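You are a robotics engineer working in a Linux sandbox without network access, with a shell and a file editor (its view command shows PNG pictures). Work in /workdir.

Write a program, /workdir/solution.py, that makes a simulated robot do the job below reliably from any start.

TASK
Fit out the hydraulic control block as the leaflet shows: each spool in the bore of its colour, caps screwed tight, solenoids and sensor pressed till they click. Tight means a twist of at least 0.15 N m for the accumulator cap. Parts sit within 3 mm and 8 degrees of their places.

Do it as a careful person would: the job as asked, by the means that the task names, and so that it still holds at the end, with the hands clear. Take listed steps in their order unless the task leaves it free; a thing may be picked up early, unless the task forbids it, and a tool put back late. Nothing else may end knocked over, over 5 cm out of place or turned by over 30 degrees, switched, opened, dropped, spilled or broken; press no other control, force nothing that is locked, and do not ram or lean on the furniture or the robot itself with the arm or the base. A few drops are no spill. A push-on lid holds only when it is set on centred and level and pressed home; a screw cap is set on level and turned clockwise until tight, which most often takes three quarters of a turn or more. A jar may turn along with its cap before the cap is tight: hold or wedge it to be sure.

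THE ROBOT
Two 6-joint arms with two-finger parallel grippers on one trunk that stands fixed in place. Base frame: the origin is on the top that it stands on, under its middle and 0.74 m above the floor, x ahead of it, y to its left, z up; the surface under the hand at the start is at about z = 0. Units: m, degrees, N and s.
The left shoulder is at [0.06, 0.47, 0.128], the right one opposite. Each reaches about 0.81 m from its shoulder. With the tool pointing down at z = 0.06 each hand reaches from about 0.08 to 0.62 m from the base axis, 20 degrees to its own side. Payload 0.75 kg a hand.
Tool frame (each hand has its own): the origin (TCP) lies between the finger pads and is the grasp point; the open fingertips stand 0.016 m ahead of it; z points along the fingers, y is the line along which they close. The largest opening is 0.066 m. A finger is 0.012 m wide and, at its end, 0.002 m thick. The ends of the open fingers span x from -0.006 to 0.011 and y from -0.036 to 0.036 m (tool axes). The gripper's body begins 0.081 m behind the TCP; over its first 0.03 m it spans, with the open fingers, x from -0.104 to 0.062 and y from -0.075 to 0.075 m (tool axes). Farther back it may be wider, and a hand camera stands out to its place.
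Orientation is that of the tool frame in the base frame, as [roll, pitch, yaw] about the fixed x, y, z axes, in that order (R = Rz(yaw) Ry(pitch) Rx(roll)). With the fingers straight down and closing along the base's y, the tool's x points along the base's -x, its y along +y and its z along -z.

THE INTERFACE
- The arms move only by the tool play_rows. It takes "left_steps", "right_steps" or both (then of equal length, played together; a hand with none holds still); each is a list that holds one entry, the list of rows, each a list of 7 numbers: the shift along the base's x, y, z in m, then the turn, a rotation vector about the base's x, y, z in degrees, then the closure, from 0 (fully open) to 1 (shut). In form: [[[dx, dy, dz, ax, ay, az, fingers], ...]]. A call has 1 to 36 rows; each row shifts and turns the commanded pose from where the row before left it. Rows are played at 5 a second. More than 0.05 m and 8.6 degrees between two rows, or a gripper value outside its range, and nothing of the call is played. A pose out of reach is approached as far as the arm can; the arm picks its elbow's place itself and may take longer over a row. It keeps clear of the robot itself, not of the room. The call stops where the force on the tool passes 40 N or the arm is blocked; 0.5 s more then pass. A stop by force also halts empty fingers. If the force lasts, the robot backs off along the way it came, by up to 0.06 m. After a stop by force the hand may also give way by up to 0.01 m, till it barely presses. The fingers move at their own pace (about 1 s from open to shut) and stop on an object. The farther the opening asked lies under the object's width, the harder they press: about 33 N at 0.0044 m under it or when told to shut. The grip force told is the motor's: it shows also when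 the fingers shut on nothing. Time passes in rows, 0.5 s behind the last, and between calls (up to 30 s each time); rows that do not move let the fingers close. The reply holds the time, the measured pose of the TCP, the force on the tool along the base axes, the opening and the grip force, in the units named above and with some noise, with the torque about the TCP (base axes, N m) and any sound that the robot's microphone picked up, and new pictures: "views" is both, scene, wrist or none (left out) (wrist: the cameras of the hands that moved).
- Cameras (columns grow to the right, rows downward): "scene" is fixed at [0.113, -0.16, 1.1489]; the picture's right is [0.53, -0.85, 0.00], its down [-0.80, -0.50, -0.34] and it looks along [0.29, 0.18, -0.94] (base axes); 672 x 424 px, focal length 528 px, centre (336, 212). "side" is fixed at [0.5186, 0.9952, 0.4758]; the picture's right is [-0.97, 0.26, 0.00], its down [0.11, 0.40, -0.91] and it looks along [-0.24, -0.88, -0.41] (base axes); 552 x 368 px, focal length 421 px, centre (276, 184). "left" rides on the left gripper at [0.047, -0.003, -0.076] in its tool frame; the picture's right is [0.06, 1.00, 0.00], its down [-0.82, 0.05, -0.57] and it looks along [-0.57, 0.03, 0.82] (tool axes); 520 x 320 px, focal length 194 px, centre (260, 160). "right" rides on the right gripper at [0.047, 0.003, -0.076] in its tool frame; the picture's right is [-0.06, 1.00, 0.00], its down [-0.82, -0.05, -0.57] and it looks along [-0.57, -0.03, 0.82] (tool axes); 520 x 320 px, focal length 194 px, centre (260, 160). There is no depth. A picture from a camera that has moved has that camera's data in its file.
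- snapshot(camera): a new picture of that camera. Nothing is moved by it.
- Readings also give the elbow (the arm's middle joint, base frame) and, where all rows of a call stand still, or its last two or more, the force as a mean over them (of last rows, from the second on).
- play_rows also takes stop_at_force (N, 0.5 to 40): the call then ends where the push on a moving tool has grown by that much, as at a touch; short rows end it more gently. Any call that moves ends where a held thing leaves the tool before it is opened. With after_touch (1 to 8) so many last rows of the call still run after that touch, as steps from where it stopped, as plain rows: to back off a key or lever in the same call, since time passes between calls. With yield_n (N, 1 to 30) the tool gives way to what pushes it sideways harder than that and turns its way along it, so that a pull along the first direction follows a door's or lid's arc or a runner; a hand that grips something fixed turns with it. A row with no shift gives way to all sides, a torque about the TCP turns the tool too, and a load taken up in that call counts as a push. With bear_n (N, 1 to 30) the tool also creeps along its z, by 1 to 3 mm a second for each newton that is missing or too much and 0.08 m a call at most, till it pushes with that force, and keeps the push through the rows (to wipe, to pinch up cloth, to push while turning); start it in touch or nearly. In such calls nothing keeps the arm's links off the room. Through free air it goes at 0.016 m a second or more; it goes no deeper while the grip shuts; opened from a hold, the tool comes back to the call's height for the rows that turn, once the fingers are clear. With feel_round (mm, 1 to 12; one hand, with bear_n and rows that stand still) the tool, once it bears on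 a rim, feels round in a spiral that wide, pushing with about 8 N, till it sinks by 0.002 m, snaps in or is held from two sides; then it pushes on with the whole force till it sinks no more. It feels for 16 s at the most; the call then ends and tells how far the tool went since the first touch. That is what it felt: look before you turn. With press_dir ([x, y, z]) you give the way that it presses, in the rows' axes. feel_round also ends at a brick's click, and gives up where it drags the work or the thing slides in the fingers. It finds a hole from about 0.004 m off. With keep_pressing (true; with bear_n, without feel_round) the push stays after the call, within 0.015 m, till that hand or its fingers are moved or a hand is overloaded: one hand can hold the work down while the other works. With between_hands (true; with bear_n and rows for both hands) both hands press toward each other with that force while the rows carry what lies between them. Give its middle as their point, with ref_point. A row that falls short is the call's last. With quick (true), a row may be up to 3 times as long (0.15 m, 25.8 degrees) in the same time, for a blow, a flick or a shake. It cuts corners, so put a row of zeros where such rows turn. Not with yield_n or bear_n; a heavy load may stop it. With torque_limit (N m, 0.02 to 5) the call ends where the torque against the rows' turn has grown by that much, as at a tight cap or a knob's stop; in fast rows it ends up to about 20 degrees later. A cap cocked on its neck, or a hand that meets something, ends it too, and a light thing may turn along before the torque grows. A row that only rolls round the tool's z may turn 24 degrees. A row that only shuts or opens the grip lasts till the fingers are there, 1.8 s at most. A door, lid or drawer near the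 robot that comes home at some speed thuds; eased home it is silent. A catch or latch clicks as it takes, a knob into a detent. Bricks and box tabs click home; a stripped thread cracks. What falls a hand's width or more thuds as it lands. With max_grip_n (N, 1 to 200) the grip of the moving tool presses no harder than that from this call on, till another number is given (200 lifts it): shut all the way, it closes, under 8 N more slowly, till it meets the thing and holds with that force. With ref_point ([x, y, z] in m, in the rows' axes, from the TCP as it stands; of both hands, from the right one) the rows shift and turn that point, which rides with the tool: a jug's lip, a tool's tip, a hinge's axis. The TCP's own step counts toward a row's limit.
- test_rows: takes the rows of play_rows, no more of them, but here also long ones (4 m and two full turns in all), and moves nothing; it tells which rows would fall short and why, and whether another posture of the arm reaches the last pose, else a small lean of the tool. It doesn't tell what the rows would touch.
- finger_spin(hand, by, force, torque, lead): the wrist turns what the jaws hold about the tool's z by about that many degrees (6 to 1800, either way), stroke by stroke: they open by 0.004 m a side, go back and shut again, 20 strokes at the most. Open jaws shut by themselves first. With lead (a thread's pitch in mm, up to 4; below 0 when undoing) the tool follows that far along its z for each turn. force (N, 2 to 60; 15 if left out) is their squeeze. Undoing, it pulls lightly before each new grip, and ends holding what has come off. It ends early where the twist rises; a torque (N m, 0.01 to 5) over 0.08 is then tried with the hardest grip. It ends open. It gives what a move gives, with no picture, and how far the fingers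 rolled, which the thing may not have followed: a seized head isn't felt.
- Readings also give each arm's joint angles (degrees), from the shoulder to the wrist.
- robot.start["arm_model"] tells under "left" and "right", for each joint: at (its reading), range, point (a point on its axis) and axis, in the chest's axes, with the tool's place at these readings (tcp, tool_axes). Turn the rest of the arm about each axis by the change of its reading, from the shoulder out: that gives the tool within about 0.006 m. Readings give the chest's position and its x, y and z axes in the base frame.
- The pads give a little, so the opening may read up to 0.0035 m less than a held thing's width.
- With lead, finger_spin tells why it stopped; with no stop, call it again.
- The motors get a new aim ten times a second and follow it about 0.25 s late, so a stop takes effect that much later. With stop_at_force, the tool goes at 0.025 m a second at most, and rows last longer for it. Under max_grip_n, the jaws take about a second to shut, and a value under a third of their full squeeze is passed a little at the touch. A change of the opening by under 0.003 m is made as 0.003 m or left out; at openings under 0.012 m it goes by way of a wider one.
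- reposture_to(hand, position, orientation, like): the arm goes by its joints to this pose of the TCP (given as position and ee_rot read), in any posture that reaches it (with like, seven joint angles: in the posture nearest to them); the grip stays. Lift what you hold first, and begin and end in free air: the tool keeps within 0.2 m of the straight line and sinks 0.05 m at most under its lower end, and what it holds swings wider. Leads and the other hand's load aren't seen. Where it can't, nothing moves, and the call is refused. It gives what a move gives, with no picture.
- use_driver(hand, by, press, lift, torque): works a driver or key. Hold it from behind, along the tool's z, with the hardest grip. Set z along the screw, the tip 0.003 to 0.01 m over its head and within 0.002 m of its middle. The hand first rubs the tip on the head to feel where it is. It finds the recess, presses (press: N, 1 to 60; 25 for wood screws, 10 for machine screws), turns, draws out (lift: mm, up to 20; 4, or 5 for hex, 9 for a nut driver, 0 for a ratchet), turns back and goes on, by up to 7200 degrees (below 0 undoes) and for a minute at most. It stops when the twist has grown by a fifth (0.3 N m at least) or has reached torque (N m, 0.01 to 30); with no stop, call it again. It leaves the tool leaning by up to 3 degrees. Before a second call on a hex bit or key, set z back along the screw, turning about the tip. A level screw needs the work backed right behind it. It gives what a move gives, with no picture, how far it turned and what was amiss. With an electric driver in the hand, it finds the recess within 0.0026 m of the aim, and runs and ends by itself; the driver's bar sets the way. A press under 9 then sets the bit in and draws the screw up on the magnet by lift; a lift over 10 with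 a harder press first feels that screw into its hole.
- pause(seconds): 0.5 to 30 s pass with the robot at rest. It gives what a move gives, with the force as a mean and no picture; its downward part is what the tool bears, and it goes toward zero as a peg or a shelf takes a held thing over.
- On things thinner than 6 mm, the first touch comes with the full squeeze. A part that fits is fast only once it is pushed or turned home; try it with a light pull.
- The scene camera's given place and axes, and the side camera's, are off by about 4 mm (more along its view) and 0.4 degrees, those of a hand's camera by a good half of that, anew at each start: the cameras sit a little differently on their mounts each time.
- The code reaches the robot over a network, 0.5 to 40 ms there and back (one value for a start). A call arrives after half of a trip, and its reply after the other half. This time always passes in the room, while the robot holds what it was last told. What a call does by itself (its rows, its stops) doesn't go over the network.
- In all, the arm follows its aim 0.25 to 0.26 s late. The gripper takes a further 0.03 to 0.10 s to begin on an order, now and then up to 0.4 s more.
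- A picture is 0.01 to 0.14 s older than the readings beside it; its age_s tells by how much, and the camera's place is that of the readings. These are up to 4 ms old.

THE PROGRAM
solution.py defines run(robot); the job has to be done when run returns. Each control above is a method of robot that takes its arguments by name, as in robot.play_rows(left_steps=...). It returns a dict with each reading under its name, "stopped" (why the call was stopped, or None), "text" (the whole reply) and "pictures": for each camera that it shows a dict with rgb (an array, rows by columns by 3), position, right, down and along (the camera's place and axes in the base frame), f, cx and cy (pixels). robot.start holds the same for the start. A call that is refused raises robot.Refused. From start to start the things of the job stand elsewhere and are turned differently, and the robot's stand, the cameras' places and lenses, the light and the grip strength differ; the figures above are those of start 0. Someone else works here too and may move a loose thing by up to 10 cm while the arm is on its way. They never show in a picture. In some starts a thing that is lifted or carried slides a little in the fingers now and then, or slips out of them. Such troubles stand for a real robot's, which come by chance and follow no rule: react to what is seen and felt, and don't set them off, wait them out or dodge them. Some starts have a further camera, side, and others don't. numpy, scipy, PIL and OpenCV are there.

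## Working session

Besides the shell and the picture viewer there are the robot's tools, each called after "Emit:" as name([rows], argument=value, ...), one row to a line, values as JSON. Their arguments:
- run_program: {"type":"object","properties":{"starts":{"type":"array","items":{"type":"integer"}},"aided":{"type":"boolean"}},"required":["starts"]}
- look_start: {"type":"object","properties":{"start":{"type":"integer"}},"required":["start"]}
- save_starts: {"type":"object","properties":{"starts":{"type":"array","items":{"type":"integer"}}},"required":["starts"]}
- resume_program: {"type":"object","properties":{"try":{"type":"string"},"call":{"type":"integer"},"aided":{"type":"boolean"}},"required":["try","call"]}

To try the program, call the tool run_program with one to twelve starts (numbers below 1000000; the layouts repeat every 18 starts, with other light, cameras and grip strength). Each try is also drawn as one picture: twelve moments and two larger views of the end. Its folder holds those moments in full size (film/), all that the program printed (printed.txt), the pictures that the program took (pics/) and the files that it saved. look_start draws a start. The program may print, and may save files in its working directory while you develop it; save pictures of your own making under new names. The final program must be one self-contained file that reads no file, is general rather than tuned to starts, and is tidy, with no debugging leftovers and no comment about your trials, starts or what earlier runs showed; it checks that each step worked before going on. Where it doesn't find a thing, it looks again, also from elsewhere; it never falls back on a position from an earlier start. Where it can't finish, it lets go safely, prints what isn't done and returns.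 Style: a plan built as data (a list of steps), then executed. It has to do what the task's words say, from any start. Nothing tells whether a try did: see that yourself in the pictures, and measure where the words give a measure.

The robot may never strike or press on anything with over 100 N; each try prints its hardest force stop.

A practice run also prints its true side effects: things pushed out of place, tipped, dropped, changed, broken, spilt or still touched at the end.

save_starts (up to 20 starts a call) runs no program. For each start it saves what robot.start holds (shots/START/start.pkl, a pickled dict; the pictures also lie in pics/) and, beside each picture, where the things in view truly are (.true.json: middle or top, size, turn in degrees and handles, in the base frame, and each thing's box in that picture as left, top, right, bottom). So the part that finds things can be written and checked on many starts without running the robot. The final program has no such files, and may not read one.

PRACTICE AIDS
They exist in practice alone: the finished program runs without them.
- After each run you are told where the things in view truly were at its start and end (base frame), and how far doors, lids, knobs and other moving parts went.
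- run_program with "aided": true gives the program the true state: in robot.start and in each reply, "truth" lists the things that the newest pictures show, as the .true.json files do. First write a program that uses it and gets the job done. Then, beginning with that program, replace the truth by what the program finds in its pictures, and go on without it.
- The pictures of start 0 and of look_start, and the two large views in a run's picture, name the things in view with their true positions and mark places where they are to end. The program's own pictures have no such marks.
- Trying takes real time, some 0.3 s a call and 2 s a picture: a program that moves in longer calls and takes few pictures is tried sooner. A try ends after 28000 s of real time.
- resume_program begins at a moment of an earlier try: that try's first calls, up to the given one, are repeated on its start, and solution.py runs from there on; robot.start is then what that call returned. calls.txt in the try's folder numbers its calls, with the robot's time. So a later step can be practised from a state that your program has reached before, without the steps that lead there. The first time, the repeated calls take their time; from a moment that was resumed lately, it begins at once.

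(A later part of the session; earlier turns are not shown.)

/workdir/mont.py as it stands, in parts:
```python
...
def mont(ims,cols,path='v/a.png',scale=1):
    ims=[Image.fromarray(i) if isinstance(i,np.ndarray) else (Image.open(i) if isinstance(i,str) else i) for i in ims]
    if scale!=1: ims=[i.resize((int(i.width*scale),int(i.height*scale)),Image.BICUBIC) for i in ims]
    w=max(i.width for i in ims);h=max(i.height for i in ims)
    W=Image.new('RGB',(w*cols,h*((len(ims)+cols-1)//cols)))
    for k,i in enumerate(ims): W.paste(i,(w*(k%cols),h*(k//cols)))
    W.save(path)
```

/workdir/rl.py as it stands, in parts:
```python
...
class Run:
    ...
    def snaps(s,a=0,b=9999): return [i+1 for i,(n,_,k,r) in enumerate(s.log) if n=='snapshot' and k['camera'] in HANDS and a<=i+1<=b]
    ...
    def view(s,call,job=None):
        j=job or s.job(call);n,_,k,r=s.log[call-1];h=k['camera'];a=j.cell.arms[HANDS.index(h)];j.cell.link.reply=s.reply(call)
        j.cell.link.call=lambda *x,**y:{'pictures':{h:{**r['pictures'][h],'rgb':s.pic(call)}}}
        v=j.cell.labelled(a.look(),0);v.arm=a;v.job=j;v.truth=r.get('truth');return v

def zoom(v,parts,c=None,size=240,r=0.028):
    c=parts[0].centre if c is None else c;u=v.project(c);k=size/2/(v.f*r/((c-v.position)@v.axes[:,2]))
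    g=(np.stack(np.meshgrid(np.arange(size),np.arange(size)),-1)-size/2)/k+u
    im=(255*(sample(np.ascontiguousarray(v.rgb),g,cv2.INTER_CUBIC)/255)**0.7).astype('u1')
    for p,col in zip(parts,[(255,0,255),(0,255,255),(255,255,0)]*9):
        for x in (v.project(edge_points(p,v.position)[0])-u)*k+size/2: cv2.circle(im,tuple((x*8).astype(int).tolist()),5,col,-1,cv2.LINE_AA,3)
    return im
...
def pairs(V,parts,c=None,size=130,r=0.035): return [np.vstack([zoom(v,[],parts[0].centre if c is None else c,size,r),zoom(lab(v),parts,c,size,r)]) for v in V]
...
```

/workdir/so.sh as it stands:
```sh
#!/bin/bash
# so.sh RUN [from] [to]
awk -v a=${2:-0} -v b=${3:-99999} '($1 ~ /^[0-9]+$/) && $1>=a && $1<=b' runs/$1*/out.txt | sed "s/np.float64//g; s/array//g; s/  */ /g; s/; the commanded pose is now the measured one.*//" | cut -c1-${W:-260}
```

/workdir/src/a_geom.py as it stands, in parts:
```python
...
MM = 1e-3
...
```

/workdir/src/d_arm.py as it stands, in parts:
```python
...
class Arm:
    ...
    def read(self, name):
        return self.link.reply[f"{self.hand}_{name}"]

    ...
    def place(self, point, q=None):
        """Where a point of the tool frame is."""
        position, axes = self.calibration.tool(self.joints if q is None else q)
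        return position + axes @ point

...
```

Emit:
run_program(starts=[18,19,20,21,22,23,24,25,26,30,32,35], aided=true)

```text
start 18: the program ran to its end; ended at 2170 s after 965 calls; force stops 1, the hardest at 40 N; side effects: none; picture: runs/025_start18/film.png
truly, at the start (base frame, m): valve spring middle [0.432, 0.517, 0.01], turned 69.0 degrees; red spool middle [0.507, 0.418, 0.017], turned -40.0 degrees; valve spring middle [0.618, 0.271, 0.01], turned -29.0 degrees; green spool middle [0.274, 0.301, 0.017], turned 58.0 degrees; valve spring middle [0.192, 0.188, 0.01], turned -171.0 degrees; blue spool middle [0.356, 0.541, 0.017], turned 148.0 degrees; valve spring middle [0.271, 0.146, 0.01], turned 42.0 degrees; gold spool middle [0.252, 0.026, 0.017], turned -82.0 degrees; accumulator spring middle [0.303, 0.185, 0.011], turned 165.0 degrees; accumulator piston middle [0.14, 0.287, 0.008], turned 96.0 degrees; accumulator spring middle [0.549, 0.456, 0.011], turned 24.0 degrees; accumulator piston middle [0.253, 0.512, 0.008], turned -50.0 degrees; oil strainer middle [0.469, -0.399, 0.018], turned 177.0 degrees; shift solenoid middle [0.186, 0.069, 0.014], turned 36.0 degrees; shift solenoid middle [0.148, -0.062, 0.014], turned 132.0 degrees; shift solenoid middle [0.48, -0.139, 0.014], turned -106.0 degrees
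truly, at the end (base frame, m): valve spring middle [0.406, 0.076, 0.023], turned 79.0 degrees; red spool middle [0.407, 0.125, 0.05], turned -36.0 degrees; valve spring middle [0.406, -0.026, 0.023], turned -61.0 degrees; green spool middle [0.406, 0.075, 0.05], turned 101.0 degrees; valve spring middle [0.407, 0.125, 0.023], turned -128.0 degrees; blue spool middle [0.406, 0.024, 0.05], turned 170.0 degrees; valve spring middle [0.407, 0.025, 0.023], turned 109.0 degrees; gold spool middle [0.407, -0.025, 0.05], turned -22.0 degrees; accumulator spring middle [0.352, -0.025, 0.041], turned -65.0 degrees; accumulator piston middle [0.352, 0.124, 0.06], turned 105.0 degrees; accumulator spring middle [0.351, 0.124, 0.041], turned -23.0 degrees; accumulator piston middle [0.353, -0.025, 0.06], turned -10.0 degrees; oil strainer middle [0.353, 0.075, 0.072], turned -4.0 degrees; shift solenoid middle [0.406, 0.125, 0.095], turned 26.0 degrees; shift solenoid middle [0.406, 0.025, 0.095], turned -126.0 degrees; shift solenoid middle [0.407, -0.025, 0.095], turned 158.0 degrees
DONE

start 19: the program ran to its end; ended at 1940 s after 833 calls; force stops 0; side effects: none; picture: runs/025_start19/film.png
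truly, at the start (base frame, m): valve spring middle [0.199, 0.261, 0.01], turned -89.0 degrees; red spool middle [0.511, -0.066, 0.017], turned 86.0 degrees; valve spring middle [0.593, 0.334, 0.01], turned -86.0 degrees; green spool middle [0.362, 0.508, 0.017], turned 33.0 degrees; valve spring middle [0.257, 0.132, 0.01], turned 93.0 degrees; blue spool middle [0.248, 0.187, 0.017], turned 101.0 degrees; valve spring middle [0.524, 0.105, 0.01], turned 14.0 degrees; gold spool middle [0.259, -0.029, 0.017], turned 89.0 degrees; accumulator spring middle [0.442, 0.137, 0.011], turned -146.0 degrees; accumulator piston middle [0.34, 0.138, 0.008], turned 166.0 degrees; accumulator spring middle [0.228, 0.395, 0.011], turned -60.0 degrees; accumulator piston middle [0.138, 0.269, 0.008], turned -99.0 degrees; oil strainer middle [0.512, -0.255, 0.018], turned 34.0 degrees; shift solenoid middle [0.224, 0.028, 0.014], turned -106.0 degrees; shift solenoid middle [0.419, -0.467, 0.014], turned -75.0 degrees; shift solenoid middle [0.161, -0.105, 0.014], turned 69.0 degrees
truly, at the end (base frame, m): valve spring middle [0.407, 0.025, 0.023], turned 173.0 degrees; red spool middle [0.406, 0.075, 0.05], turned 17.0 degrees; valve spring middle [0.406, -0.025, 0.023], turned -175.0 degrees; green spool middle [0.407, 0.025, 0.05], turned -125.0 degrees; valve spring middle [0.407, 0.076, 0.023], turned 42.0 degrees; blue spool middle [0.407, -0.025, 0.05], turned -96.0 degrees; valve spring middle [0.406, -0.074, 0.023], turned 30.0 degrees; gold spool middle [0.406, -0.075, 0.05], turned 140.0 degrees; accumulator spring middle [0.351, -0.074, 0.041], turned -93.0 degrees; accumulator piston middle [0.353, -0.075, 0.06], turned 178.0 degrees; accumulator spring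 middle [0.351, 0.075, 0.041], turned -74.0 degrees; accumulator piston middle [0.352, 0.075, 0.06], turned -87.0 degrees; oil strainer middle [0.353, 0.025, 0.072], turned 146.0 degrees; shift solenoid middle [0.406, -0.075, 0.095], turned -42.0 degrees; shift solenoid middle [0.406, -0.025, 0.095], turned -56.0 degrees; shift solenoid middle [0.406, 0.075, 0.095], turned -140.0 degrees
DONE

start 20: the program ran to its end; ended at 2073 s after 982 calls; force stops 0; side effects: none; picture: runs/025_start20/film.png
truly, at the start (base frame, m): valve spring middle [0.474, 0.115, 0.01], turned 150.0 degrees; red spool middle [0.43, -0.018, 0.017], turned -68.0 degrees; valve spring middle [0.076, 0.236, 0.01], turned 123.0 degrees; green spool middle [0.475, 0.052, 0.017], turned 11.0 degrees; valve spring middle [0.211, -0.036, 0.01], turned 35.0 degrees; blue spool middle [0.229, -0.093, 0.017], turned 138.0 degrees; valve spring middle [0.433, 0.279, 0.01], turned -96.0 degrees; gold spool middle [0.215, 0.089, 0.017], turned 48.0 degrees; accumulator spring middle [0.461, 0.172, 0.011], turned 99.0 degrees; accumulator piston middle [0.146, -0.014, 0.008], turned -143.0 degrees; accumulator spring middle [0.119, 0.08, 0.011], turned 29.0 degrees; accumulator piston middle [0.344, 0.1, 0.008], turned -158.0 degrees; oil strainer middle [0.413, -0.204, 0.018], turned 137.0 degrees; shift solenoid middle [0.58, -0.22, 0.014], turned -13.0 degrees; shift solenoid middle [0.452, -0.394, 0.014], turned 62.0 degrees; shift solenoid middle [0.356, -0.47, 0.014], turned -108.0 degrees
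truly, at the end (base frame, m): red spool middle [0.356, 0.025, 0.05], turned -119.0 degrees; valve spring middle [0.357, -0.075, 0.023], turned -117.0 degrees; green spool middle [0.356, -0.025, 0.05], turned -119.0 degrees; valve spring middle [0.356, -0.026, 0.023], turned -43.0 degrees; blue spool middle [0.357, -0.075, 0.05], turned 41.0 degrees; valve spring middle [0.357, 0.025, 0.023], turned -42.0 degrees; gold spool middle [0.356, -0.125, 0.05], turned 123.0 degrees; accumulator piston middle [0.303, -0.124, 0.06], turned -35.0 degrees; accumulator spring middle [0.302, -0.123, 0.041], turned 145.0 degrees; accumulator piston middle [0.302, 0.025, 0.06], turned -128.0 degrees; oil strainer middle [0.303, -0.025, 0.072], turned -176.0 degrees; shift solenoid middle [0.357, -0.075, 0.095], turned -8.0 degrees; shift solenoid middle [0.356, 0.025, 0.095], turned 172.0 degrees; shift solenoid middle [0.357, -0.125, 0.095], turned -9.0 degrees; shift solenoid middle [0.357, -0.025, 0.095], turned -49.0 degrees; accumulator cap middle [0.302, 0.025, 0.079], turned 178.0 degrees
DONE

start 21: the program ran to its end; ended at 1980 s after 973 calls; force stops 0; side effects: none; picture: runs/025_start21/film.png
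truly, at the start (base frame, m): valve spring middle [0.482, 0.318, 0.01], turned -109.0 degrees; red spool middle [0.527, 0.384, 0.017], turned -179.0 degrees; valve spring middle [0.079, 0.278, 0.01], turned 145.0 degrees; green spool middle [0.272, 0.273, 0.017], turned 162.0 degrees; valve spring middle [0.176, 0.066, 0.01], turned -119.0 degrees; blue spool middle [0.245, 0.165, 0.017], turned 138.0 degrees; valve spring middle [0.481, 0.224, 0.01], turned -61.0 degrees; gold spool middle [0.521, 0.313, 0.017], turned -64.0 degrees; accumulator spring middle [0.223, 0.317, 0.011], turned 26.0 degrees; accumulator piston middle [0.191, 0.166, 0.008], turned 30.0 degrees; accumulator spring middle [0.491, 0.489, 0.011], turned -114.0 degrees; accumulator piston middle [0.255, 0.433, 0.008], turned 25.0 degrees; oil strainer middle [0.505, 0.186, 0.018], turned 68.0 degrees; shift solenoid middle [0.497, 0.0, 0.014], turned -117.0 degrees; shift solenoid middle [0.171, -0.093, 0.014], turned 53.0 degrees; shift solenoid middle [0.476, -0.219, 0.014], turned 75.0 degrees
truly, at the end (base frame, m): valve spring middle [0.406, 0.075, 0.023], turned -77.0 degrees; red spool middle [0.406, 0.175, 0.05], turned -164.0 degrees; green spool middle [0.406, 0.125, 0.05], turned 166.0 degrees; valve spring middle [0.407, 0.175, 0.023], turned -102.0 degrees; blue spool middle [0.406, 0.075, 0.05], turned -150.0 degrees; valve spring middle [0.406, 0.125, 0.023], turned -9.0 degrees; gold spool middle [0.406, 0.025, 0.05], turned 39.0 degrees; accumulator spring middle [0.353, 0.177, 0.041], turned 18.0 degrees; accumulator piston middle [0.352, 0.026, 0.06], turned 103.0 degrees; accumulator spring middle [0.351, 0.027, 0.041], turned -107.0 degrees; accumulator piston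 middle [0.353, 0.175, 0.06], turned -7.0 degrees; oil strainer middle [0.353, 0.125, 0.072], turned 32.0 degrees; shift solenoid middle [0.406, 0.075, 0.095], turned -107.0 degrees; shift solenoid middle [0.406, 0.175, 0.095], turned 32.0 degrees; shift solenoid middle [0.406, 0.025, 0.095], turned -139.0 degrees; shift solenoid middle [0.406, 0.125, 0.095], turned 15.0 degrees
DONE

start 22: the program ran to its end; ended at 2208 s after 1037 calls; force stops 0; side effects: none; picture: runs/025_start22/film.png
truly, at the start (base frame, m): valve spring middle [0.497, 0.352, 0.01], turned 37.0 degrees; red spool middle [0.31, 0.1, 0.017], turned 179.0 degrees; valve spring middle [0.223, 0.429, 0.01], turned -93.0 degrees; green spool middle [0.483, 0.119, 0.017], turned -80.0 degrees; valve spring middle [0.465, 0.064, 0.01], turned 88.0 degrees; blue spool middle [0.13, 0.203, 0.017], turned 176.0 degrees; valve spring middle [0.144, -0.11, 0.01], turned -8.0 degrees; gold spool middle [0.1, 0.251, 0.017], turned 80.0 degrees; accumulator spring middle [0.331, 0.379, 0.011], turned 160.0 degrees; accumulator piston middle [0.386, 0.422, 0.008], turned -170.0 degrees; accumulator spring middle [0.175, 0.082, 0.011], turned -86.0 degrees; accumulator piston middle [0.208, 0.024, 0.008], turned 81.0 degrees; oil strainer middle [0.177, -0.18, 0.018], turned 3.0 degrees; shift solenoid middle [0.217, -0.105, 0.014], turned -83.0 degrees; shift solenoid middle [0.451, -0.162, 0.014], turned 9.0 degrees; shift solenoid middle [0.287, -0.191, 0.014], turned 128.0 degrees
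truly, at the end (base frame, m): valve spring middle [0.357, -0.074, 0.023], turned -58.0 degrees; red spool middle [0.356, 0.025, 0.05], turned 53.0 degrees; valve spring middle [0.357, 0.025, 0.023], turned 166.0 degrees; green spool middle [0.357, -0.025, 0.05], turned -144.0 degrees; blue spool middle [0.357, -0.075, 0.05], turned 40.0 degrees; valve spring middle [0.357, -0.025, 0.023], turned 102.0 degrees; accumulator spring middle [0.301, 0.025, 0.041], turned 119.0 degrees; accumulator piston middle [0.303, 0.025, 0.06], turned 149.0 degrees; accumulator spring middle [0.303, -0.124, 0.041], turned 26.0 degrees; accumulator piston middle [0.302, -0.125, 0.06], turned 95.0 degrees; oil strainer middle [0.303, -0.025, 0.072], turned 13.0 degrees; shift solenoid middle [0.357, -0.075, 0.095], turned -40.0 degrees; shift solenoid middle [0.357, -0.025, 0.095], turned -50.0 degrees; shift solenoid middle [0.357, -0.125, 0.095], turned -89.0 degrees; shift solenoid middle [0.356, 0.025, 0.095], turned -44.0 degrees; accumulator cap middle [0.303, -0.125, 0.079], turned 94.0 degrees
DONE

start 23: the program ran to its end; ended at 3461 s after 1687 calls; force stops 0; side effects: none; picture: runs/025_start23/film.png
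truly, at the start (base frame, m): valve spring middle [0.454, 0.299, 0.01], turned -19.0 degrees; red spool middle [0.113, 0.36, 0.017], turned 19.0 degrees; valve spring middle [0.04, 0.302, 0.01], turned -157.0 degrees; green spool middle [0.391, 0.354, 0.017], turned -82.0 degrees; valve spring middle [0.079, 0.174, 0.01], turned 32.0 degrees; blue spool middle [0.113, 0.205, 0.017], turned 10.0 degrees; valve spring middle [0.152, 0.072, 0.01], turned 140.0 degrees; gold spool middle [0.176, 0.124, 0.017], turned -128.0 degrees; accumulator spring middle [0.432, 0.379, 0.011], turned -122.0 degrees; accumulator piston middle [0.174, 0.019, 0.008], turned -96.0 degrees; accumulator spring middle [0.133, 0.275, 0.011], turned -159.0 degrees; accumulator piston middle [0.443, 0.147, 0.008], turned -50.0 degrees; oil strainer middle [0.444, -0.231, 0.018], turned -37.0 degrees; shift solenoid middle [0.162, -0.217, 0.018], turned -150.0 degrees; shift solenoid middle [0.266, -0.37, 0.018], turned -100.0 degrees; shift solenoid middle [0.158, -0.168, 0.014], turned -136.0 degrees
truly, at the end (base frame, m): valve spring middle [0.306, 0.075, 0.023], turned 7.0 degrees; red spool middle [0.306, 0.125, 0.05], turned 34.0 degrees; green spool middle [0.306, 0.076, 0.05], turned -124.0 degrees; valve spring middle [0.306, -0.024, 0.023], turned -158.0 degrees; blue spool middle [0.307, 0.025, 0.05], turned 33.0 degrees; valve spring middle [0.307, 0.125, 0.023], turned 103.0 degrees; gold spool middle [0.306, -0.025, 0.05], turned 14.0 degrees; accumulator spring middle [0.251, -0.026, 0.041], turned -120.0 degrees; accumulator piston middle [0.252, -0.025, 0.06], turned -106.0 degrees; accumulator spring middle [0.251, 0.126, 0.041], turned -149.0 degrees; accumulator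 piston middle [0.252, 0.126, 0.06], turned -46.0 degrees; oil strainer middle [0.444, -0.231, 0.018], turned -37.0 degrees; shift solenoid middle [0.306, 0.075, 0.095], turned -2.0 degrees; shift solenoid middle [0.306, 0.125, 0.095], turned 0.0 degrees; shift solenoid middle [0.306, 0.025, 0.095], turned -17.0 degrees; shift solenoid middle [0.321, -0.1, 0.014], turned -119.0 degrees
EXC

start 24: the program ran to its end; ended at 2065 s after 927 calls; force stops 0; side effects: none; picture: runs/025_start24/film.png
truly, at the start (base frame, m): valve spring middle [0.468, 0.417, 0.01], turned 159.0 degrees; red spool middle [0.336, 0.438, 0.017], turned 155.0 degrees; valve spring middle [0.503, 0.339, 0.01], turned -158.0 degrees; green spool middle [0.394, 0.504, 0.017], turned 171.0 degrees; valve spring middle [0.298, 0.432, 0.01], turned -179.0 degrees; blue spool middle [0.238, 0.459, 0.017], turned 137.0 degrees; valve spring middle [0.23, -0.027, 0.01], turned 43.0 degrees; gold spool middle [0.551, 0.238, 0.017], turned -23.0 degrees; accumulator spring middle [0.5, 0.233, 0.011], turned -11.0 degrees; accumulator piston middle [0.573, 0.009, 0.008], turned -67.0 degrees; accumulator spring middle [0.222, 0.337, 0.011], turned -165.0 degrees; accumulator piston middle [0.225, 0.176, 0.008], turned 140.0 degrees; oil strainer middle [0.559, -0.313, 0.018], turned 16.0 degrees; shift solenoid middle [0.469, -0.03, 0.014], turned 86.0 degrees; shift solenoid middle [0.526, -0.125, 0.014], turned -46.0 degrees; shift solenoid middle [0.316, -0.432, 0.014], turned -59.0 degrees
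truly, at the end (base frame, m): valve spring middle [0.406, -0.024, 0.023], turned -35.0 degrees; red spool middle [0.407, 0.075, 0.05], turned 57.0 degrees; valve spring middle [0.408, 0.026, 0.023], turned -82.0 degrees; green spool middle [0.407, 0.025, 0.05], turned 3.0 degrees; valve spring middle [0.406, -0.075, 0.023], turned -99.0 degrees; blue spool middle [0.407, -0.024, 0.05], turned -142.0 degrees; valve spring middle [0.407, 0.076, 0.023], turned 20.0 degrees; gold spool middle [0.407, -0.075, 0.05], turned -106.0 degrees; accumulator spring middle [0.353, -0.076, 0.041], turned 144.0 degrees; accumulator piston middle [0.353, -0.075, 0.06], turned 173.0 degrees; accumulator spring middle [0.352, 0.075, 0.041], turned -175.0 degrees; accumulator piston middle [0.352, 0.075, 0.06], turned 145.0 degrees; oil strainer middle [0.353, 0.025, 0.072], turned 114.0 degrees; shift solenoid middle [0.407, -0.025, 0.095], turned -178.0 degrees; shift solenoid middle [0.407, 0.025, 0.095], turned 167.0 degrees; shift solenoid middle [0.407, 0.075, 0.095], turned -163.0 degrees
DONE

start 25: the program ran to its end; ended at 4085 s after 1701 calls; force stops 0; side effects: none; picture: runs/025_start25/film.png
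truly, at the start (base frame, m): valve spring middle [0.36, 0.499, 0.01], turned 127.0 degrees; red spool middle [0.375, 0.275, 0.017], turned -155.0 degrees; valve spring middle [0.268, 0.608, 0.01], turned -85.0 degrees; green spool middle [0.315, 0.458, 0.017], turned 116.0 degrees; blue spool middle [0.328, 0.239, 0.017], turned 69.0 degrees; gold spool middle [0.34, 0.277, 0.017], turned 165.0 degrees; accumulator spring middle [0.055, 0.14, 0.011], turned -120.0 degrees; accumulator piston middle [0.056, 0.223, 0.008], turned -13.0 degrees; accumulator spring middle [0.366, 0.385, 0.011], turned 108.0 degrees; accumulator piston middle [0.277, 0.283, 0.012], turned 100.0 degrees; oil strainer middle [0.08, 0.012, 0.018], turned 123.0 degrees; shift solenoid middle [0.393, -0.237, 0.014], turned 7.0 degrees; shift solenoid middle [0.438, -0.053, 0.014], turned -155.0 degrees; shift solenoid middle [0.23, -0.306, 0.014], turned -20.0 degrees; shift solenoid middle [0.363, -0.109, 0.014], turned 118.0 degrees; accumulator cap middle [0.369, 0.088, 0.01], turned 32.0 degrees
truly, at the end (base frame, m): valve spring middle [0.36, 0.499, 0.01], turned 127.0 degrees; red spool middle [0.375, 0.275, 0.017], turned -155.0 degrees; valve spring middle [0.268, 0.608, 0.01], turned -85.0 degrees; green spool middle [0.315, 0.458, 0.017], turned 116.0 degrees; blue spool middle [0.328, 0.239, 0.017], turned 69.0 degrees; gold spool middle [0.34, 0.277, 0.017], turned 165.0 degrees; accumulator spring middle [0.204, 0.076, 0.041], turned -52.0 degrees; accumulator piston middle [0.203, 0.225, 0.06], turned -120.0 degrees; accumulator spring middle [0.201, 0.226, 0.041], turned 93.0 degrees; accumulator piston middle [0.353, 0.346, 0.011], turned 59.0 degrees; oil strainer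 middle [0.08, 0.012, 0.018], turned 123.0 degrees; shift solenoid middle [0.393, -0.237, 0.014], turned 7.0 degrees; shift solenoid middle [0.438, -0.053, 0.014], turned -155.0 degrees; shift solenoid middle [0.23, -0.306, 0.014], turned -20.0 degrees; shift solenoid middle [0.363, -0.109, 0.014], turned 118.0 degrees; accumulator cap middle [0.369, 0.088, 0.01], turned 32.0 degrees
EXC

start 26: the program ran to its end; ended at 2351 s after 1009 calls; force stops 0; side effects: none; picture: runs/025_start26/film.png
truly, at the start (base frame, m): valve spring middle [0.357, 0.34, 0.01], turned -83.0 degrees; red spool middle [0.231, -0.138, 0.017], turned 28.0 degrees; valve spring middle [0.424, 0.332, 0.01], turned 23.0 degrees; green spool middle [0.487, 0.054, 0.017], turned -138.0 degrees; valve spring middle [0.117, 0.078, 0.01], turned 15.0 degrees; blue spool middle [0.375, 0.385, 0.017], turned -84.0 degrees; valve spring middle [0.529, -0.027, 0.01], turned 40.0 degrees; gold spool middle [0.532, 0.033, 0.017], turned -166.0 degrees; accumulator spring middle [0.527, 0.2, 0.011], turned 59.0 degrees; accumulator piston middle [0.264, -0.032, 0.008], turned 11.0 degrees; accumulator spring middle [0.094, 0.129, 0.011], turned 120.0 degrees; accumulator piston middle [0.481, 0.011, 0.008], turned 16.0 degrees; oil strainer middle [0.213, 0.066, 0.018], turned -61.0 degrees; shift solenoid middle [0.348, -0.523, 0.014], turned 146.0 degrees; shift solenoid middle [0.301, -0.241, 0.014], turned -36.0 degrees; shift solenoid middle [0.256, -0.415, 0.014], turned -94.0 degrees
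truly, at the end (base frame, m): red spool middle [0.406, -0.025, 0.05], turned -109.0 degrees; valve spring middle [0.407, -0.075, 0.023], turned -9.0 degrees; blue spool middle [0.406, -0.125, 0.05], turned -146.0 degrees; accumulator piston middle [0.353, -0.025, 0.06], turned -99.0 degrees; accumulator spring middle [0.351, -0.176, 0.041], turned 147.0 degrees; oil strainer middle [0.352, -0.075, 0.072], turned 12.0 degrees; shift solenoid middle [0.407, -0.175, 0.095], turned 14.0 degrees; shift solenoid middle [0.406, -0.125, 0.095], turned -41.0 degrees; shift solenoid middle [0.406, -0.075, 0.095], turned -74.0 degrees; shift solenoid middle [0.406, -0.025, 0.095], turned -51.0 degrees; accumulator cap middle [0.352, -0.025, 0.08], turned -6.0 degrees; accumulator cap middle [0.353, -0.175, 0.08], turned -33.0 degrees; temperature sensor middle [0.352, -0.125, 0.083], turned 105.0 degrees; hydraulic control block middle [0.379, -0.1, 0.042], turned -90.0 degrees; small spares bin middle [0.703, -0.55, 0.038], turned -89.0 degrees
DONE

start 30: the program ran to its end; ended at 1970 s after 891 calls; force stops 0; side effects: none; picture: runs/025_start30/film.png
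truly, at the start (base frame, m): valve spring middle [0.081, 0.017, 0.01], turned -15.0 degrees; red spool middle [0.422, 0.147, 0.017], turned -62.0 degrees; valve spring middle [0.441, 0.39, 0.01], turned 97.0 degrees; green spool middle [0.467, 0.069, 0.017], turned 128.0 degrees; valve spring middle [0.431, 0.087, 0.01], turned 146.0 degrees; blue spool middle [0.247, -0.139, 0.017], turned 113.0 degrees; valve spring middle [0.215, 0.391, 0.01], turned 58.0 degrees; gold spool middle [0.471, 0.022, 0.017], turned 155.0 degrees; accumulator spring middle [0.48, 0.202, 0.011], turned 96.0 degrees; accumulator piston middle [0.124, 0.089, 0.008], turned 162.0 degrees; accumulator spring middle [0.439, -0.018, 0.011], turned 36.0 degrees; accumulator piston middle [0.477, 0.302, 0.008], turned 126.0 degrees; oil strainer middle [0.454, -0.068, 0.018], turned 143.0 degrees; shift solenoid middle [0.169, -0.076, 0.014], turned -65.0 degrees; shift solenoid middle [0.453, -0.172, 0.014], turned -92.0 degrees; shift solenoid middle [0.345, -0.468, 0.014], turned 14.0 degrees
truly, at the end (base frame, m): valve spring middle [0.357, -0.125, 0.023], turned -29.0 degrees; red spool middle [0.357, 0.025, 0.05], turned 32.0 degrees; valve spring middle [0.356, 0.026, 0.023], turned 120.0 degrees; green spool middle [0.357, -0.025, 0.05], turned 109.0 degrees; valve spring middle [0.356, -0.075, 0.023], turned -171.0 degrees; valve spring middle [0.357, -0.025, 0.023], turned 148.0 degrees; gold spool middle [0.356, -0.125, 0.05], turned -79.0 degrees; accumulator spring middle [0.302, 0.026, 0.041], turned 60.0 degrees; accumulator piston middle [0.303, -0.124, 0.06], turned 163.0 degrees; accumulator spring middle [0.302, -0.125, 0.041], turned 155.0 degrees; accumulator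 piston middle [0.303, 0.025, 0.06], turned 108.0 degrees; oil strainer middle [0.302, -0.025, 0.072], turned 103.0 degrees; shift solenoid middle [0.357, -0.025, 0.095], turned -45.0 degrees; shift solenoid middle [0.357, 0.025, 0.095], turned -53.0 degrees; shift solenoid middle [0.356, -0.125, 0.095], turned -66.0 degrees; shift solenoid middle [0.357, -0.075, 0.095], turned -12.0 degrees
DONE

start 32: the program ran to its end; ended at 2932 s after 1339 calls; force stops 0; side effects: none; picture: runs/025_start32/film.png
truly, at the start (base frame, m): valve spring middle [0.176, 0.348, 0.01], turned -143.0 degrees; red spool middle [0.154, 0.088, 0.017], turned 39.0 degrees; valve spring middle [0.508, 0.226, 0.01], turned -30.0 degrees; green spool middle [0.208, 0.138, 0.017], turned -159.0 degrees; valve spring middle [0.192, -0.037, 0.01], turned 171.0 degrees; blue spool middle [0.467, 0.154, 0.017], turned -90.0 degrees; valve spring middle [0.36, 0.401, 0.01], turned 45.0 degrees; gold spool middle [0.108, 0.246, 0.017], turned 112.0 degrees; accumulator spring middle [0.499, 0.047, 0.011], turned 60.0 degrees; accumulator piston middle [0.08, 0.076, 0.008], turned 108.0 degrees; accumulator spring middle [0.46, 0.211, 0.011], turned -31.0 degrees; accumulator piston middle [0.465, -0.002, 0.008], turned 118.0 degrees; oil strainer middle [0.443, -0.153, 0.018], turned -95.0 degrees; shift solenoid middle [0.229, -0.102, 0.014], turned 45.0 degrees; shift solenoid middle [0.336, -0.201, 0.014], turned 156.0 degrees; shift solenoid middle [0.301, -0.486, 0.014], turned -158.0 degrees
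truly, at the end (base frame, m): valve spring middle [0.357, -0.125, 0.023], turned -137.0 degrees; red spool middle [0.357, 0.025, 0.05], turned 69.0 degrees; green spool middle [0.357, -0.025, 0.05], turned -107.0 degrees; valve spring middle [0.356, -0.025, 0.023], turned 96.0 degrees; gold spool middle [0.356, -0.125, 0.05], turned 123.0 degrees; accumulator piston middle [0.302, -0.125, 0.06], turned -132.0 degrees; oil strainer middle [0.303, -0.025, 0.072], turned -72.0 degrees; shift solenoid middle [0.356, -0.025, 0.095], turned -119.0 degrees; shift solenoid middle [0.356, -0.125, 0.095], turned 59.0 degrees; shift solenoid middle [0.356, 0.025, 0.095], turned 71.0 degrees; shift solenoid middle [0.356, -0.075, 0.095], turned -19.0 degrees; accumulator cap middle [0.302, -0.125, 0.079], turned 110.0 degrees; accumulator cap middle [0.302, 0.025, 0.08], turned -137.0 degrees; temperature sensor middle [0.302, -0.075, 0.083], turned 175.0 degrees; small spares bin middle [0.653, -0.5, 0.038], turned -89.0 degrees; small spares bin middle [0.653, -0.62, 0.038], turned -91.0 degrees
DONE

start 35: the program ran to its end; ended at 2277 s after 972 calls; force stops 0; side effects: none; picture: runs/025_start35/film.png
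truly, at the start (base frame, m): valve spring middle [0.284, 0.133, 0.01], turned 65.0 degrees; red spool middle [0.244, -0.017, 0.017], turned 66.0 degrees; valve spring middle [0.405, 0.513, 0.01], turned -121.0 degrees; green spool middle [0.372, 0.137, 0.017], turned -32.0 degrees; valve spring middle [0.549, -0.005, 0.01], turned -167.0 degrees; blue spool middle [0.555, 0.065, 0.017], turned -152.0 degrees; valve spring middle [0.51, 0.066, 0.01], turned 135.0 degrees; gold spool middle [0.171, 0.232, 0.017], turned 31.0 degrees; accumulator spring middle [0.22, 0.203, 0.011], turned -168.0 degrees; accumulator piston middle [0.18, 0.277, 0.008], turned -136.0 degrees; accumulator spring middle [0.494, 0.227, 0.011], turned 10.0 degrees; accumulator piston middle [0.56, 0.228, 0.008], turned 3.0 degrees; oil strainer middle [0.225, -0.184, 0.018], turned 121.0 degrees; shift solenoid middle [0.488, -0.267, 0.014], turned -162.0 degrees; shift solenoid middle [0.473, -0.359, 0.014], turned -14.0 degrees; shift solenoid middle [0.533, -0.193, 0.014], turned 166.0 degrees
truly, at the end (base frame, m): valve spring middle [0.407, 0.075, 0.023], turned 20.0 degrees; red spool middle [0.407, 0.075, 0.05], turned 42.0 degrees; valve spring middle [0.406, -0.025, 0.023], turned 107.0 degrees; blue spool middle [0.406, -0.025, 0.05], turned -61.0 degrees; valve spring middle [0.406, -0.075, 0.023], turned -136.0 degrees; gold spool middle [0.407, -0.075, 0.05], turned -99.0 degrees; accumulator spring middle [0.353, 0.076, 0.041], turned -179.0 degrees; accumulator piston middle [0.353, 0.075, 0.06], turned -117.0 degrees; accumulator piston middle [0.352, -0.075, 0.06], turned -167.0 degrees; oil strainer middle [0.353, 0.025, 0.072], turned -104.0 degrees; shift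 solenoid middle [0.407, 0.075, 0.095], turned -128.0 degrees; shift solenoid middle [0.407, -0.025, 0.095], turned 159.0 degrees; shift solenoid middle [0.407, 0.025, 0.095], turned 169.0 degrees; shift solenoid middle [0.406, -0.075, 0.095], turned -74.0 degrees; accumulator cap middle [0.352, -0.075, 0.079], turned 155.0 degrees; accumulator cap middle [0.353, 0.075, 0.079], turned -109.0 degrees
DONE
```

```bash
cd /workdir; for s in 18 19 20 21 22 23 24 25 26 30 32 35; do echo "--- $s doubted $(grep -c doubted runs/025_start$s/out.txt)"; grep -h "TROUBLE\|NO HOLD\|NOT THERE\|STUCK\|left the tool\|out of reach" runs/025_start$s/out.txt | sed 's/  */ /g' | cut -c1-100 | tr '\n' '|' | cut -c1-1500; echo; done
```

```text
--- 18 doubted 7
 355 TROUBLE the right arm was stopped in row 9 (right hand): the force on the tool passed its limit|

--- 19 doubted 2
 576 NOT THERE|

--- 20 doubted 2
 367 NOT THERE|

--- 21 doubted 1
 744 ! play_rows {'stopped': 'stopped in row 9 (left hand): the held thing left the tool; the comman| 744 TROUBLE the left arm was stopped in row 9 (left hand): the held thing left the tool; the comman|

--- 22 doubted 3

--- 23 doubted 1
 509 NOT THERE| 907 TROUBLE no solenoid was found that a hand can take|1037 TROUBLE no solenoid was found that a hand can take|1167 TROUBLE no solenoid was found that a hand can take|1297 TROUBLE no solenoid was found that a hand can take|1427 TROUBLE no solenoid was found that a hand can take|1557 TROUBLE no solenoid was found that a hand can take|1687 TROUBLE no solenoid was found that a hand can take|

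--- 24 doubted 2
 870 TROUBLE the sensor didn't go into its bore|

--- 25 doubted 3
 194 STUCK 0.0215| 206 STUCK 0.0215| 312 TROUBLE the piston didn't go into its bore| 327 NOT THERE| 570 TROUBLE no piston was found that a hand can take| 742 TROUBLE no piston was found that a hand can take| 948 TROUBLE no piston was found that a hand can take|1154 TROUBLE no piston was found that a hand can take|1362 TROUBLE no piston was found that a hand can take|1568 TROUBLE no piston was found that a hand can take|

--- 26 doubted 5
 733 ! play_rows {'stopped': 'stopped in row 9 (right hand): the held thing left the tool; the comma| 733 TROUBLE the right arm was stopped in row 9 (right hand): the held thing left the tool; the comm|

--- 30 doubted 0

--- 32 doubted 5
 763 STUCK 0.0143| 767 TROUBLE the blue spool didn't go into its bore| 859 ! play_rows {'stopped': 'stopped in row 8 (right hand): the held thing left the tool; the comma| 859 TROUBLE the right arm was stopped in row 8 (right hand): the held thing left the tool; the comm| 938 ! play_rows {'stopped': 'stopped in row 6 (right hand): the held thing left the tool; the comma| 938 TROUBLE the right arm was stopped in row 6 (right hand): the held thing left the tool; the comm|1196 ! play_rows {'stopped': 'stopped in row 14 (right hand): the held thing left the tool; the comm|1196 TROUBLE the right arm was stopped in row 14 (right hand): the held thing left the tool; the com|

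--- 35 doubted 8
 237 NO HOLD 0.0428| 550 NO HOLD 0.0279| 616 ! play_rows {'stopped': 'stopped in row 34 (right hand): the held thing left the tool; the comm| 616 TROUBLE the right arm was stopped in row 34 (right hand): the held thing left the tool; the com|
```

```bash
cd /workdir && W=200 ./so.sh 025_start25 150 620 | grep -v "down\|held\|enter" | head -120
```

```text
 151 found accumulator spring [ 50. 139. 11.] z1.00 s0.87
 151 plan ('left', 'accumulator spring', ([ 50., 139., 11.]), 38.0, (4.4), None)
 155 grip: polish [-0.4 -0.15 0.17] miss [ 1.35 -1.39 -0.66]
 172 truth True [('accumulator spring', [5.2, 1.1, -35.0], 0)]
 172 == ('put in', 'piston', 'left accumulator') t331 real524
 172 plan ('left', 'piston', ([273., 284., 8.]), -10.0, (0.7), None)
 177 found piston [273. 285. 7.] z1.00 s0.55
 177 plan ('left', 'piston', ([273., 285., 7.]), -10.0, (0.7), None)
 182 grip: polish [-0.28 0.15 -0.7 ] miss [-0.07 -0.75 0.31]
 194 STUCK 0.0215
 195 doubted
 206 STUCK 0.0215
 209 doubted
 248 doubted
 312 TROUBLE the piston didn't go into its bore
 319 == ('put in', 'piston', 'left accumulator') t636 real908
 319 plan ('left', 'piston', ([360., 340., 8.]), -10.0, (0.3), None)
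 324 found piston [349. 346. 11.] z-0.02 s0.39
 324 plan ('left', 'piston', ([349., 346., 11.]), -60.0, (19.0), None)
 327 NOT THERE
 327 plan ('left', 'piston', ([ 51., 222., 9.]), -30.0, (2.8), None)
 333 found piston [ 51. 222. 8.] z1.00 s0.56
 333 plan ('left', 'piston', ([ 51., 222., 8.]), -30.0, (2.8), None)
 338 grip: polish [ 0.34 0.35 -0.52] miss [ 0.82 0.65 -0.06]
 352 truth True [('accumulator piston', [5.3, 0.1, -16.0], 0), ('accumulator spring', [3.3, 1.1, -35.0], 0)]
 352 == ('put in', 'piston', 'right accumulator') t725 real1007
 352 plan ('left', 'piston', ([349., 346., 11.]), -60.0, (19.4), None)
 357 found valve spring [351. 350. 10.] z1.00 s0.41
 367 found green spool [309. 458. 17.] z1.00 s0.87; red spool [370. 276. 18.] z1.00 s0.84; gold spool [336. 278. 17.] z1.00 s0.83; blue spool [324. 239. 17.] z1.00 s0.84; valve spring [347. 342. 11.] 
 367 plan None
 424 found solenoid [ 390. -237. 14.] z0.00 s0.58; blue spool [324. 239. 17.] z1.00 s0.89; cap [365. 89. 9.] z1.00 s0.70; solenoid [ 360. -108. 13.] z-0.00 s0.57; cap [333. 163. 9.] z1.00 s0.68; senso
 436 found 
 436 on top [] []
 440 found piston [351. 344. 12.] z-0.04 s0.34
 445 found 
 449 found 
 454 found 
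 458 found 
 462 found 
 466 found piston [448. 428. 11.] z0.00 s0.31
 471 found 
 471 plan None
 522 found solenoid [ 390. -236. 14.] z0.00 s0.62; solenoid [ 228. -306. 14.] z0.02 s0.63; cap [333. 163. 10.] z1.00 s0.71; blue spool [324. 239. 17.] z1.00 s0.89; sensor [ 358. -322. 8.] z-0.01 s0.78
 534 found 
 534 on top [] []
 538 found piston [350. 346. 8.] z1.00 s0.29
 543 found 
 549 found 
 553 found 
 557 found 
 561 found 
 566 found 
 570 found 
 570 plan None
 570 TROUBLE no piston was found that a hand can take
 571 == ('put in', 'piston', 'right accumulator') t1288 real1651
 571 plan None
```

```bash
cd /workdir && cat > t_a.py <<'EOF'
exec(open('rl.py').read())
r=Run(sys.argv[1]);c=np.array(eval(sys.argv[2]))*MM;name=sys.argv[3];ims=[]
for a,b in eval(sys.argv[4]):
  for k in r.snaps(a,b):
    v=r.view(k);print(k,[(t['name'],t.get('centre'),t.get('tilt')) for t in v.truth or [] if name in t['name']]);ims+=pairs([v],[],c,size=180,r=float(sys.argv[5]) if len(sys.argv)>5 else 0.04)
mont(ims,7)
EOF
python3 t_a.py 025_start25 "273,285,8" piston "[(173,182)]" && cp v/a.png v/b.png && python3 t_a.py 025_start25 "349,346,11" piston "[(320,327),(353,357),(437,440)]" ; W=230 ./so.sh 025_start25 182 320 | grep -v "down" | head -40
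```

```text
175 [('accumulator piston', [0.056, 0.223, 0.008], 0), ('accumulator piston', [0.277, 0.283, 0.012], 26)]
177 [('accumulator piston', [0.056, 0.223, 0.008], 0), ('accumulator piston', [0.277, 0.283, 0.012], 26)]
181 [('accumulator piston', [0.056, 0.223, 0.008], 0), ('accumulator piston', [0.277, 0.283, 0.012], 26)]
322 [('accumulator piston', [0.056, 0.223, 0.008], 0), ('accumulator piston', [0.353, 0.346, 0.011], 90)]
324 [('accumulator piston', [0.056, 0.223, 0.008], 0), ('accumulator piston', [0.353, 0.346, 0.011], 90)]
327 [('accumulator piston', [0.056, 0.223, 0.008], 0), ('accumulator piston', [0.353, 0.346, 0.011], 90)]
355 [('accumulator piston', [0.203, 0.225, 0.06], 0), ('accumulator piston', [0.353, 0.346, 0.011], 90)]
357 [('accumulator piston', [0.203, 0.225, 0.06], 0), ('accumulator piston', [0.353, 0.346, 0.011], 90)]
438 [('accumulator piston', [0.203, 0.225, 0.06], 0), ('accumulator piston', [0.353, 0.346, 0.011], 90)]
440 [('accumulator piston', [0.203, 0.225, 0.06], 0), ('accumulator piston', [0.353, 0.346, 0.011], 90)]
 182 grip: polish [-0.28 0.15 -0.7 ] miss [-0.07 -0.75 0.31]
 187 held [ 0.88 -0. 19.35] -11.0 -> [ 0.44 0. 19.13] -13.1 true [ 1.4 3.96 15.14] tilt 26 (mine 2)
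 187 enter 0.0 0.0
 194 STUCK 0.0215
 195 doubted
 197 held [ 0.88 -0. 19.35] -11.0 -> [-2.97 0.27 16.55] -11.3 true [-3.36 -1.28 15.46] tilt 34 (mine 10)
 199 held [-2.97 0.27 16.55] -11.3 -> [-3.53 0. 16.25] -14.0 true [-0.72 4.2 16.06] tilt 43 (mine 3)
 199 enter 0.0 0.0
 206 STUCK 0.0215
 209 held [-2.97 0.27 16.55] -11.3 -> [ 0.64 0.43 16.95] -11.9 true [-1.85 3.62 14.65] tilt 63 (mine 1)
 209 doubted
 211 held [-2.97 0.27 16.55] -11.3 -> [-12.52 0.16 13.58] -11.9 true [-4.72 -0.92 14.39] tilt 54 (mine 10)
 213 held [-12.52 0.16 13.58] -11.9 -> [-12.35 -0.18 13.7 ] -12.5 true [-1.52 4.52 14.13] tilt 64 (mine 1)
 213 enter -1.5 0.0
 221 held [-12.52 0.16 13.58] -11.9 -> [-11.67 0. 13.19] -11.6 true [-1.39 3.85 10.59] tilt 86 (mine 0)
 221 enter 1.5 0.0
 229 held [-12.52 0.16 13.58] -11.9 -> [-12.36 -0.12 13.21] -11.3 true [-0.85 3.46 10.6 ] tilt 90 (mine 1)
 229 enter 0.0 1.5
 240 held [-12.52 0.16 13.58] -11.9 -> [-12.81 -0.5 13.38] -11.6 true [-0.88 4.06 10.08] tilt 90 (mine 0)
 240 enter 0.0 -1.5
 248 doubted
 250 held [-12.52 0.16 13.58] -11.9 -> [-12.52 0.16 13.58] -11.9 true [-4.22 -1.18 11.48] tilt 81 (mine 10)
 252 held [-12.52 0.16 13.58] -11.9 -> [-11.9 0. 13.03] -11.6 true [-0.65 3.55 12.36] tilt 91 (mine 0)
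 252 enter 0.0 0.0
 260 held [-12.52 0.16 13.58] -11.9 -> [-12.14 0. 12.88] -11.6 true [-0.79 3.78 11.93] tilt 92 (mine 0)
 260 enter -2.0 1.2
 269 held [-12.52 0.16 13.58] -11.9 -> [-12.41 -0.12 13.41] -11.6 true [-0.94 4.25 10.98] tilt 91 (mine 0)
 269 enter 2.0 -1.2
 280 held [-12.52 0.16 13.58] -11.9 -> [-11.31 0.16 13.91] -11.6 true [-0.45 4.12 11.69] tilt 93 (mine 0)
 280 enter -2.0 -1.2
 289 held [-12.52 0.16 13.58] -11.9 -> [-11.14 0.16 14.03] -11.6 true [-0.47 3.65 11.01] tilt 92 (mine 0)
 289 enter 2.0 1.2
 300 held [-12.52 0.16 13.58] -11.9 -> [-11.56 0. 13.27] -11.6 true [-0.61 4.3 10.65] tilt 94 (mine 0)
 300 enter -4.0 0.0
 307 held [-12.52 0.16 13.58] -11.9 -> [-12.25 0.04 12.8 ] -11.9 true [ 0.08 3.82 10.09] tilt 90 (mine 0)
 307 enter 4.0 0.0
 312 TROUBLE the piston didn't go into its bore
 316 held [-12.52 0.16 13.58] -11.9 -> [-12.42 0.16 13.17] -11.3 true [-2.64 1.51 8.46] tilt 92 (mine 1)
 319 == ('put in', 'piston', 'left accumulator') t636 real908
 319 plan ('left', 'piston', ([360., 340., 8.]), -10.0, (0.3), None)
```

View /workdir/v/b.png

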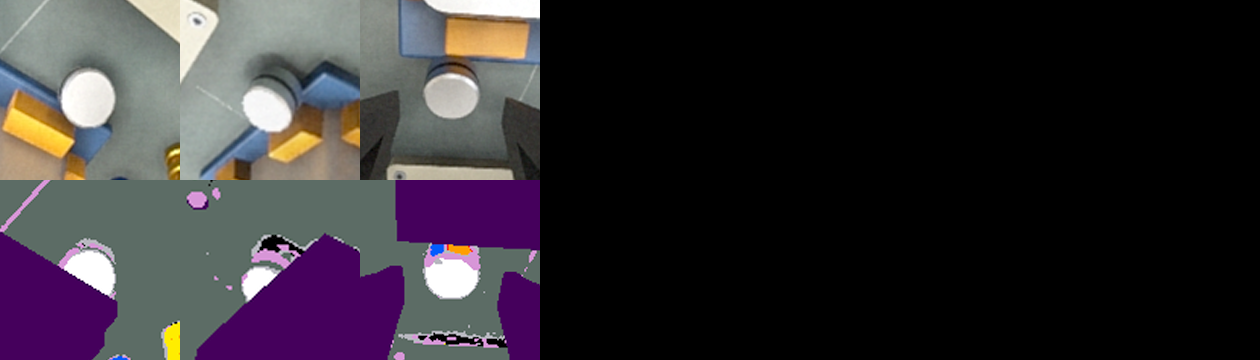

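View /workdir/v/a.png

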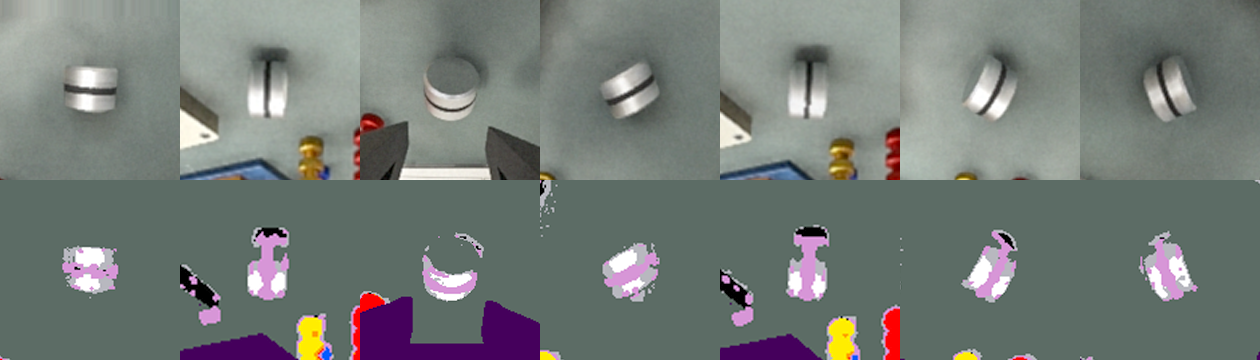

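```bash
cd /workdir && cat > t_b.py <<'EOF'
exec(open('rl.py').read())
r=Run(sys.argv[1]);ims=[]
for k in eval(sys.argv[2]):
    v=r.view(k);ims.append(zoom(v,[],v.arm.place(np.array([0,0,0.018])),220,0.035))
mont(ims,6)
EOF
python3 t_b.py 025_start25 "[187,197,199,209,211,221,250,316,343]" 2>&1 | tail -2; W=250 ./so.sh 025_start23 770 910 | grep -v "down\|enter\|held" | head -50
```

```text
  File "<string>", line 19, in view
KeyError: 'camera'
 770 truth True [('valve spring', [-2.6, 3.0, -53.0], 0), ('blue spool', [-2.6, 3.0, -26.0], 0), ('shift solenoid', [-3.6, 3.0, 20.0], 0)]
 770 == ('press home', 'solenoid', 'blue') t1665 real2254
 775 ! play_rows {'heard': 'snap'}
 775 press 10 left -0.0 [ 0.1 -0.11 0.12] [3.2, -6.0, 15.2]
 776 == ('put in', 'solenoid', 'gold') t1686 real2284
 782 found solenoid [ 322. -105. 14.] z-0.02 s0.63
 782 plan None
 844 found solenoid [ 321. -103. 14.] z0.00 s0.58; strainer [ 443. -235. 18.] z1.00 s0.70; sensor [ 410. -393. 9.] z0.00 s0.75; strainer [495. 127. 9.] z-0.00 s0.39; strainer [495. 171. 9.] z-0.00 s0.39
 848 found solenoid [ 322. -104. 14.] z-0.02 s0.66
 848 plan None
 903 found sensor [ 410. -393. 9.] z0.00 s0.78; strainer [ 443. -236. 18.] z1.00 s0.68; solenoid [ 321. -104. 15.] z0.00 s0.50; strainer [497. -83. 10.] z-0.01 s0.39; valve spring [ 333. -263. 8.] z0.02 s0.29; valve spring [ 209. -139. 8.] z0.03 s0.2
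 907 found solenoid [ 321. -104. 14.] z-0.01 s0.63
 907 plan None
 907 TROUBLE no solenoid was found that a hand can take
 908 == ('put in', 'solenoid', 'gold') t1946 real2654
```

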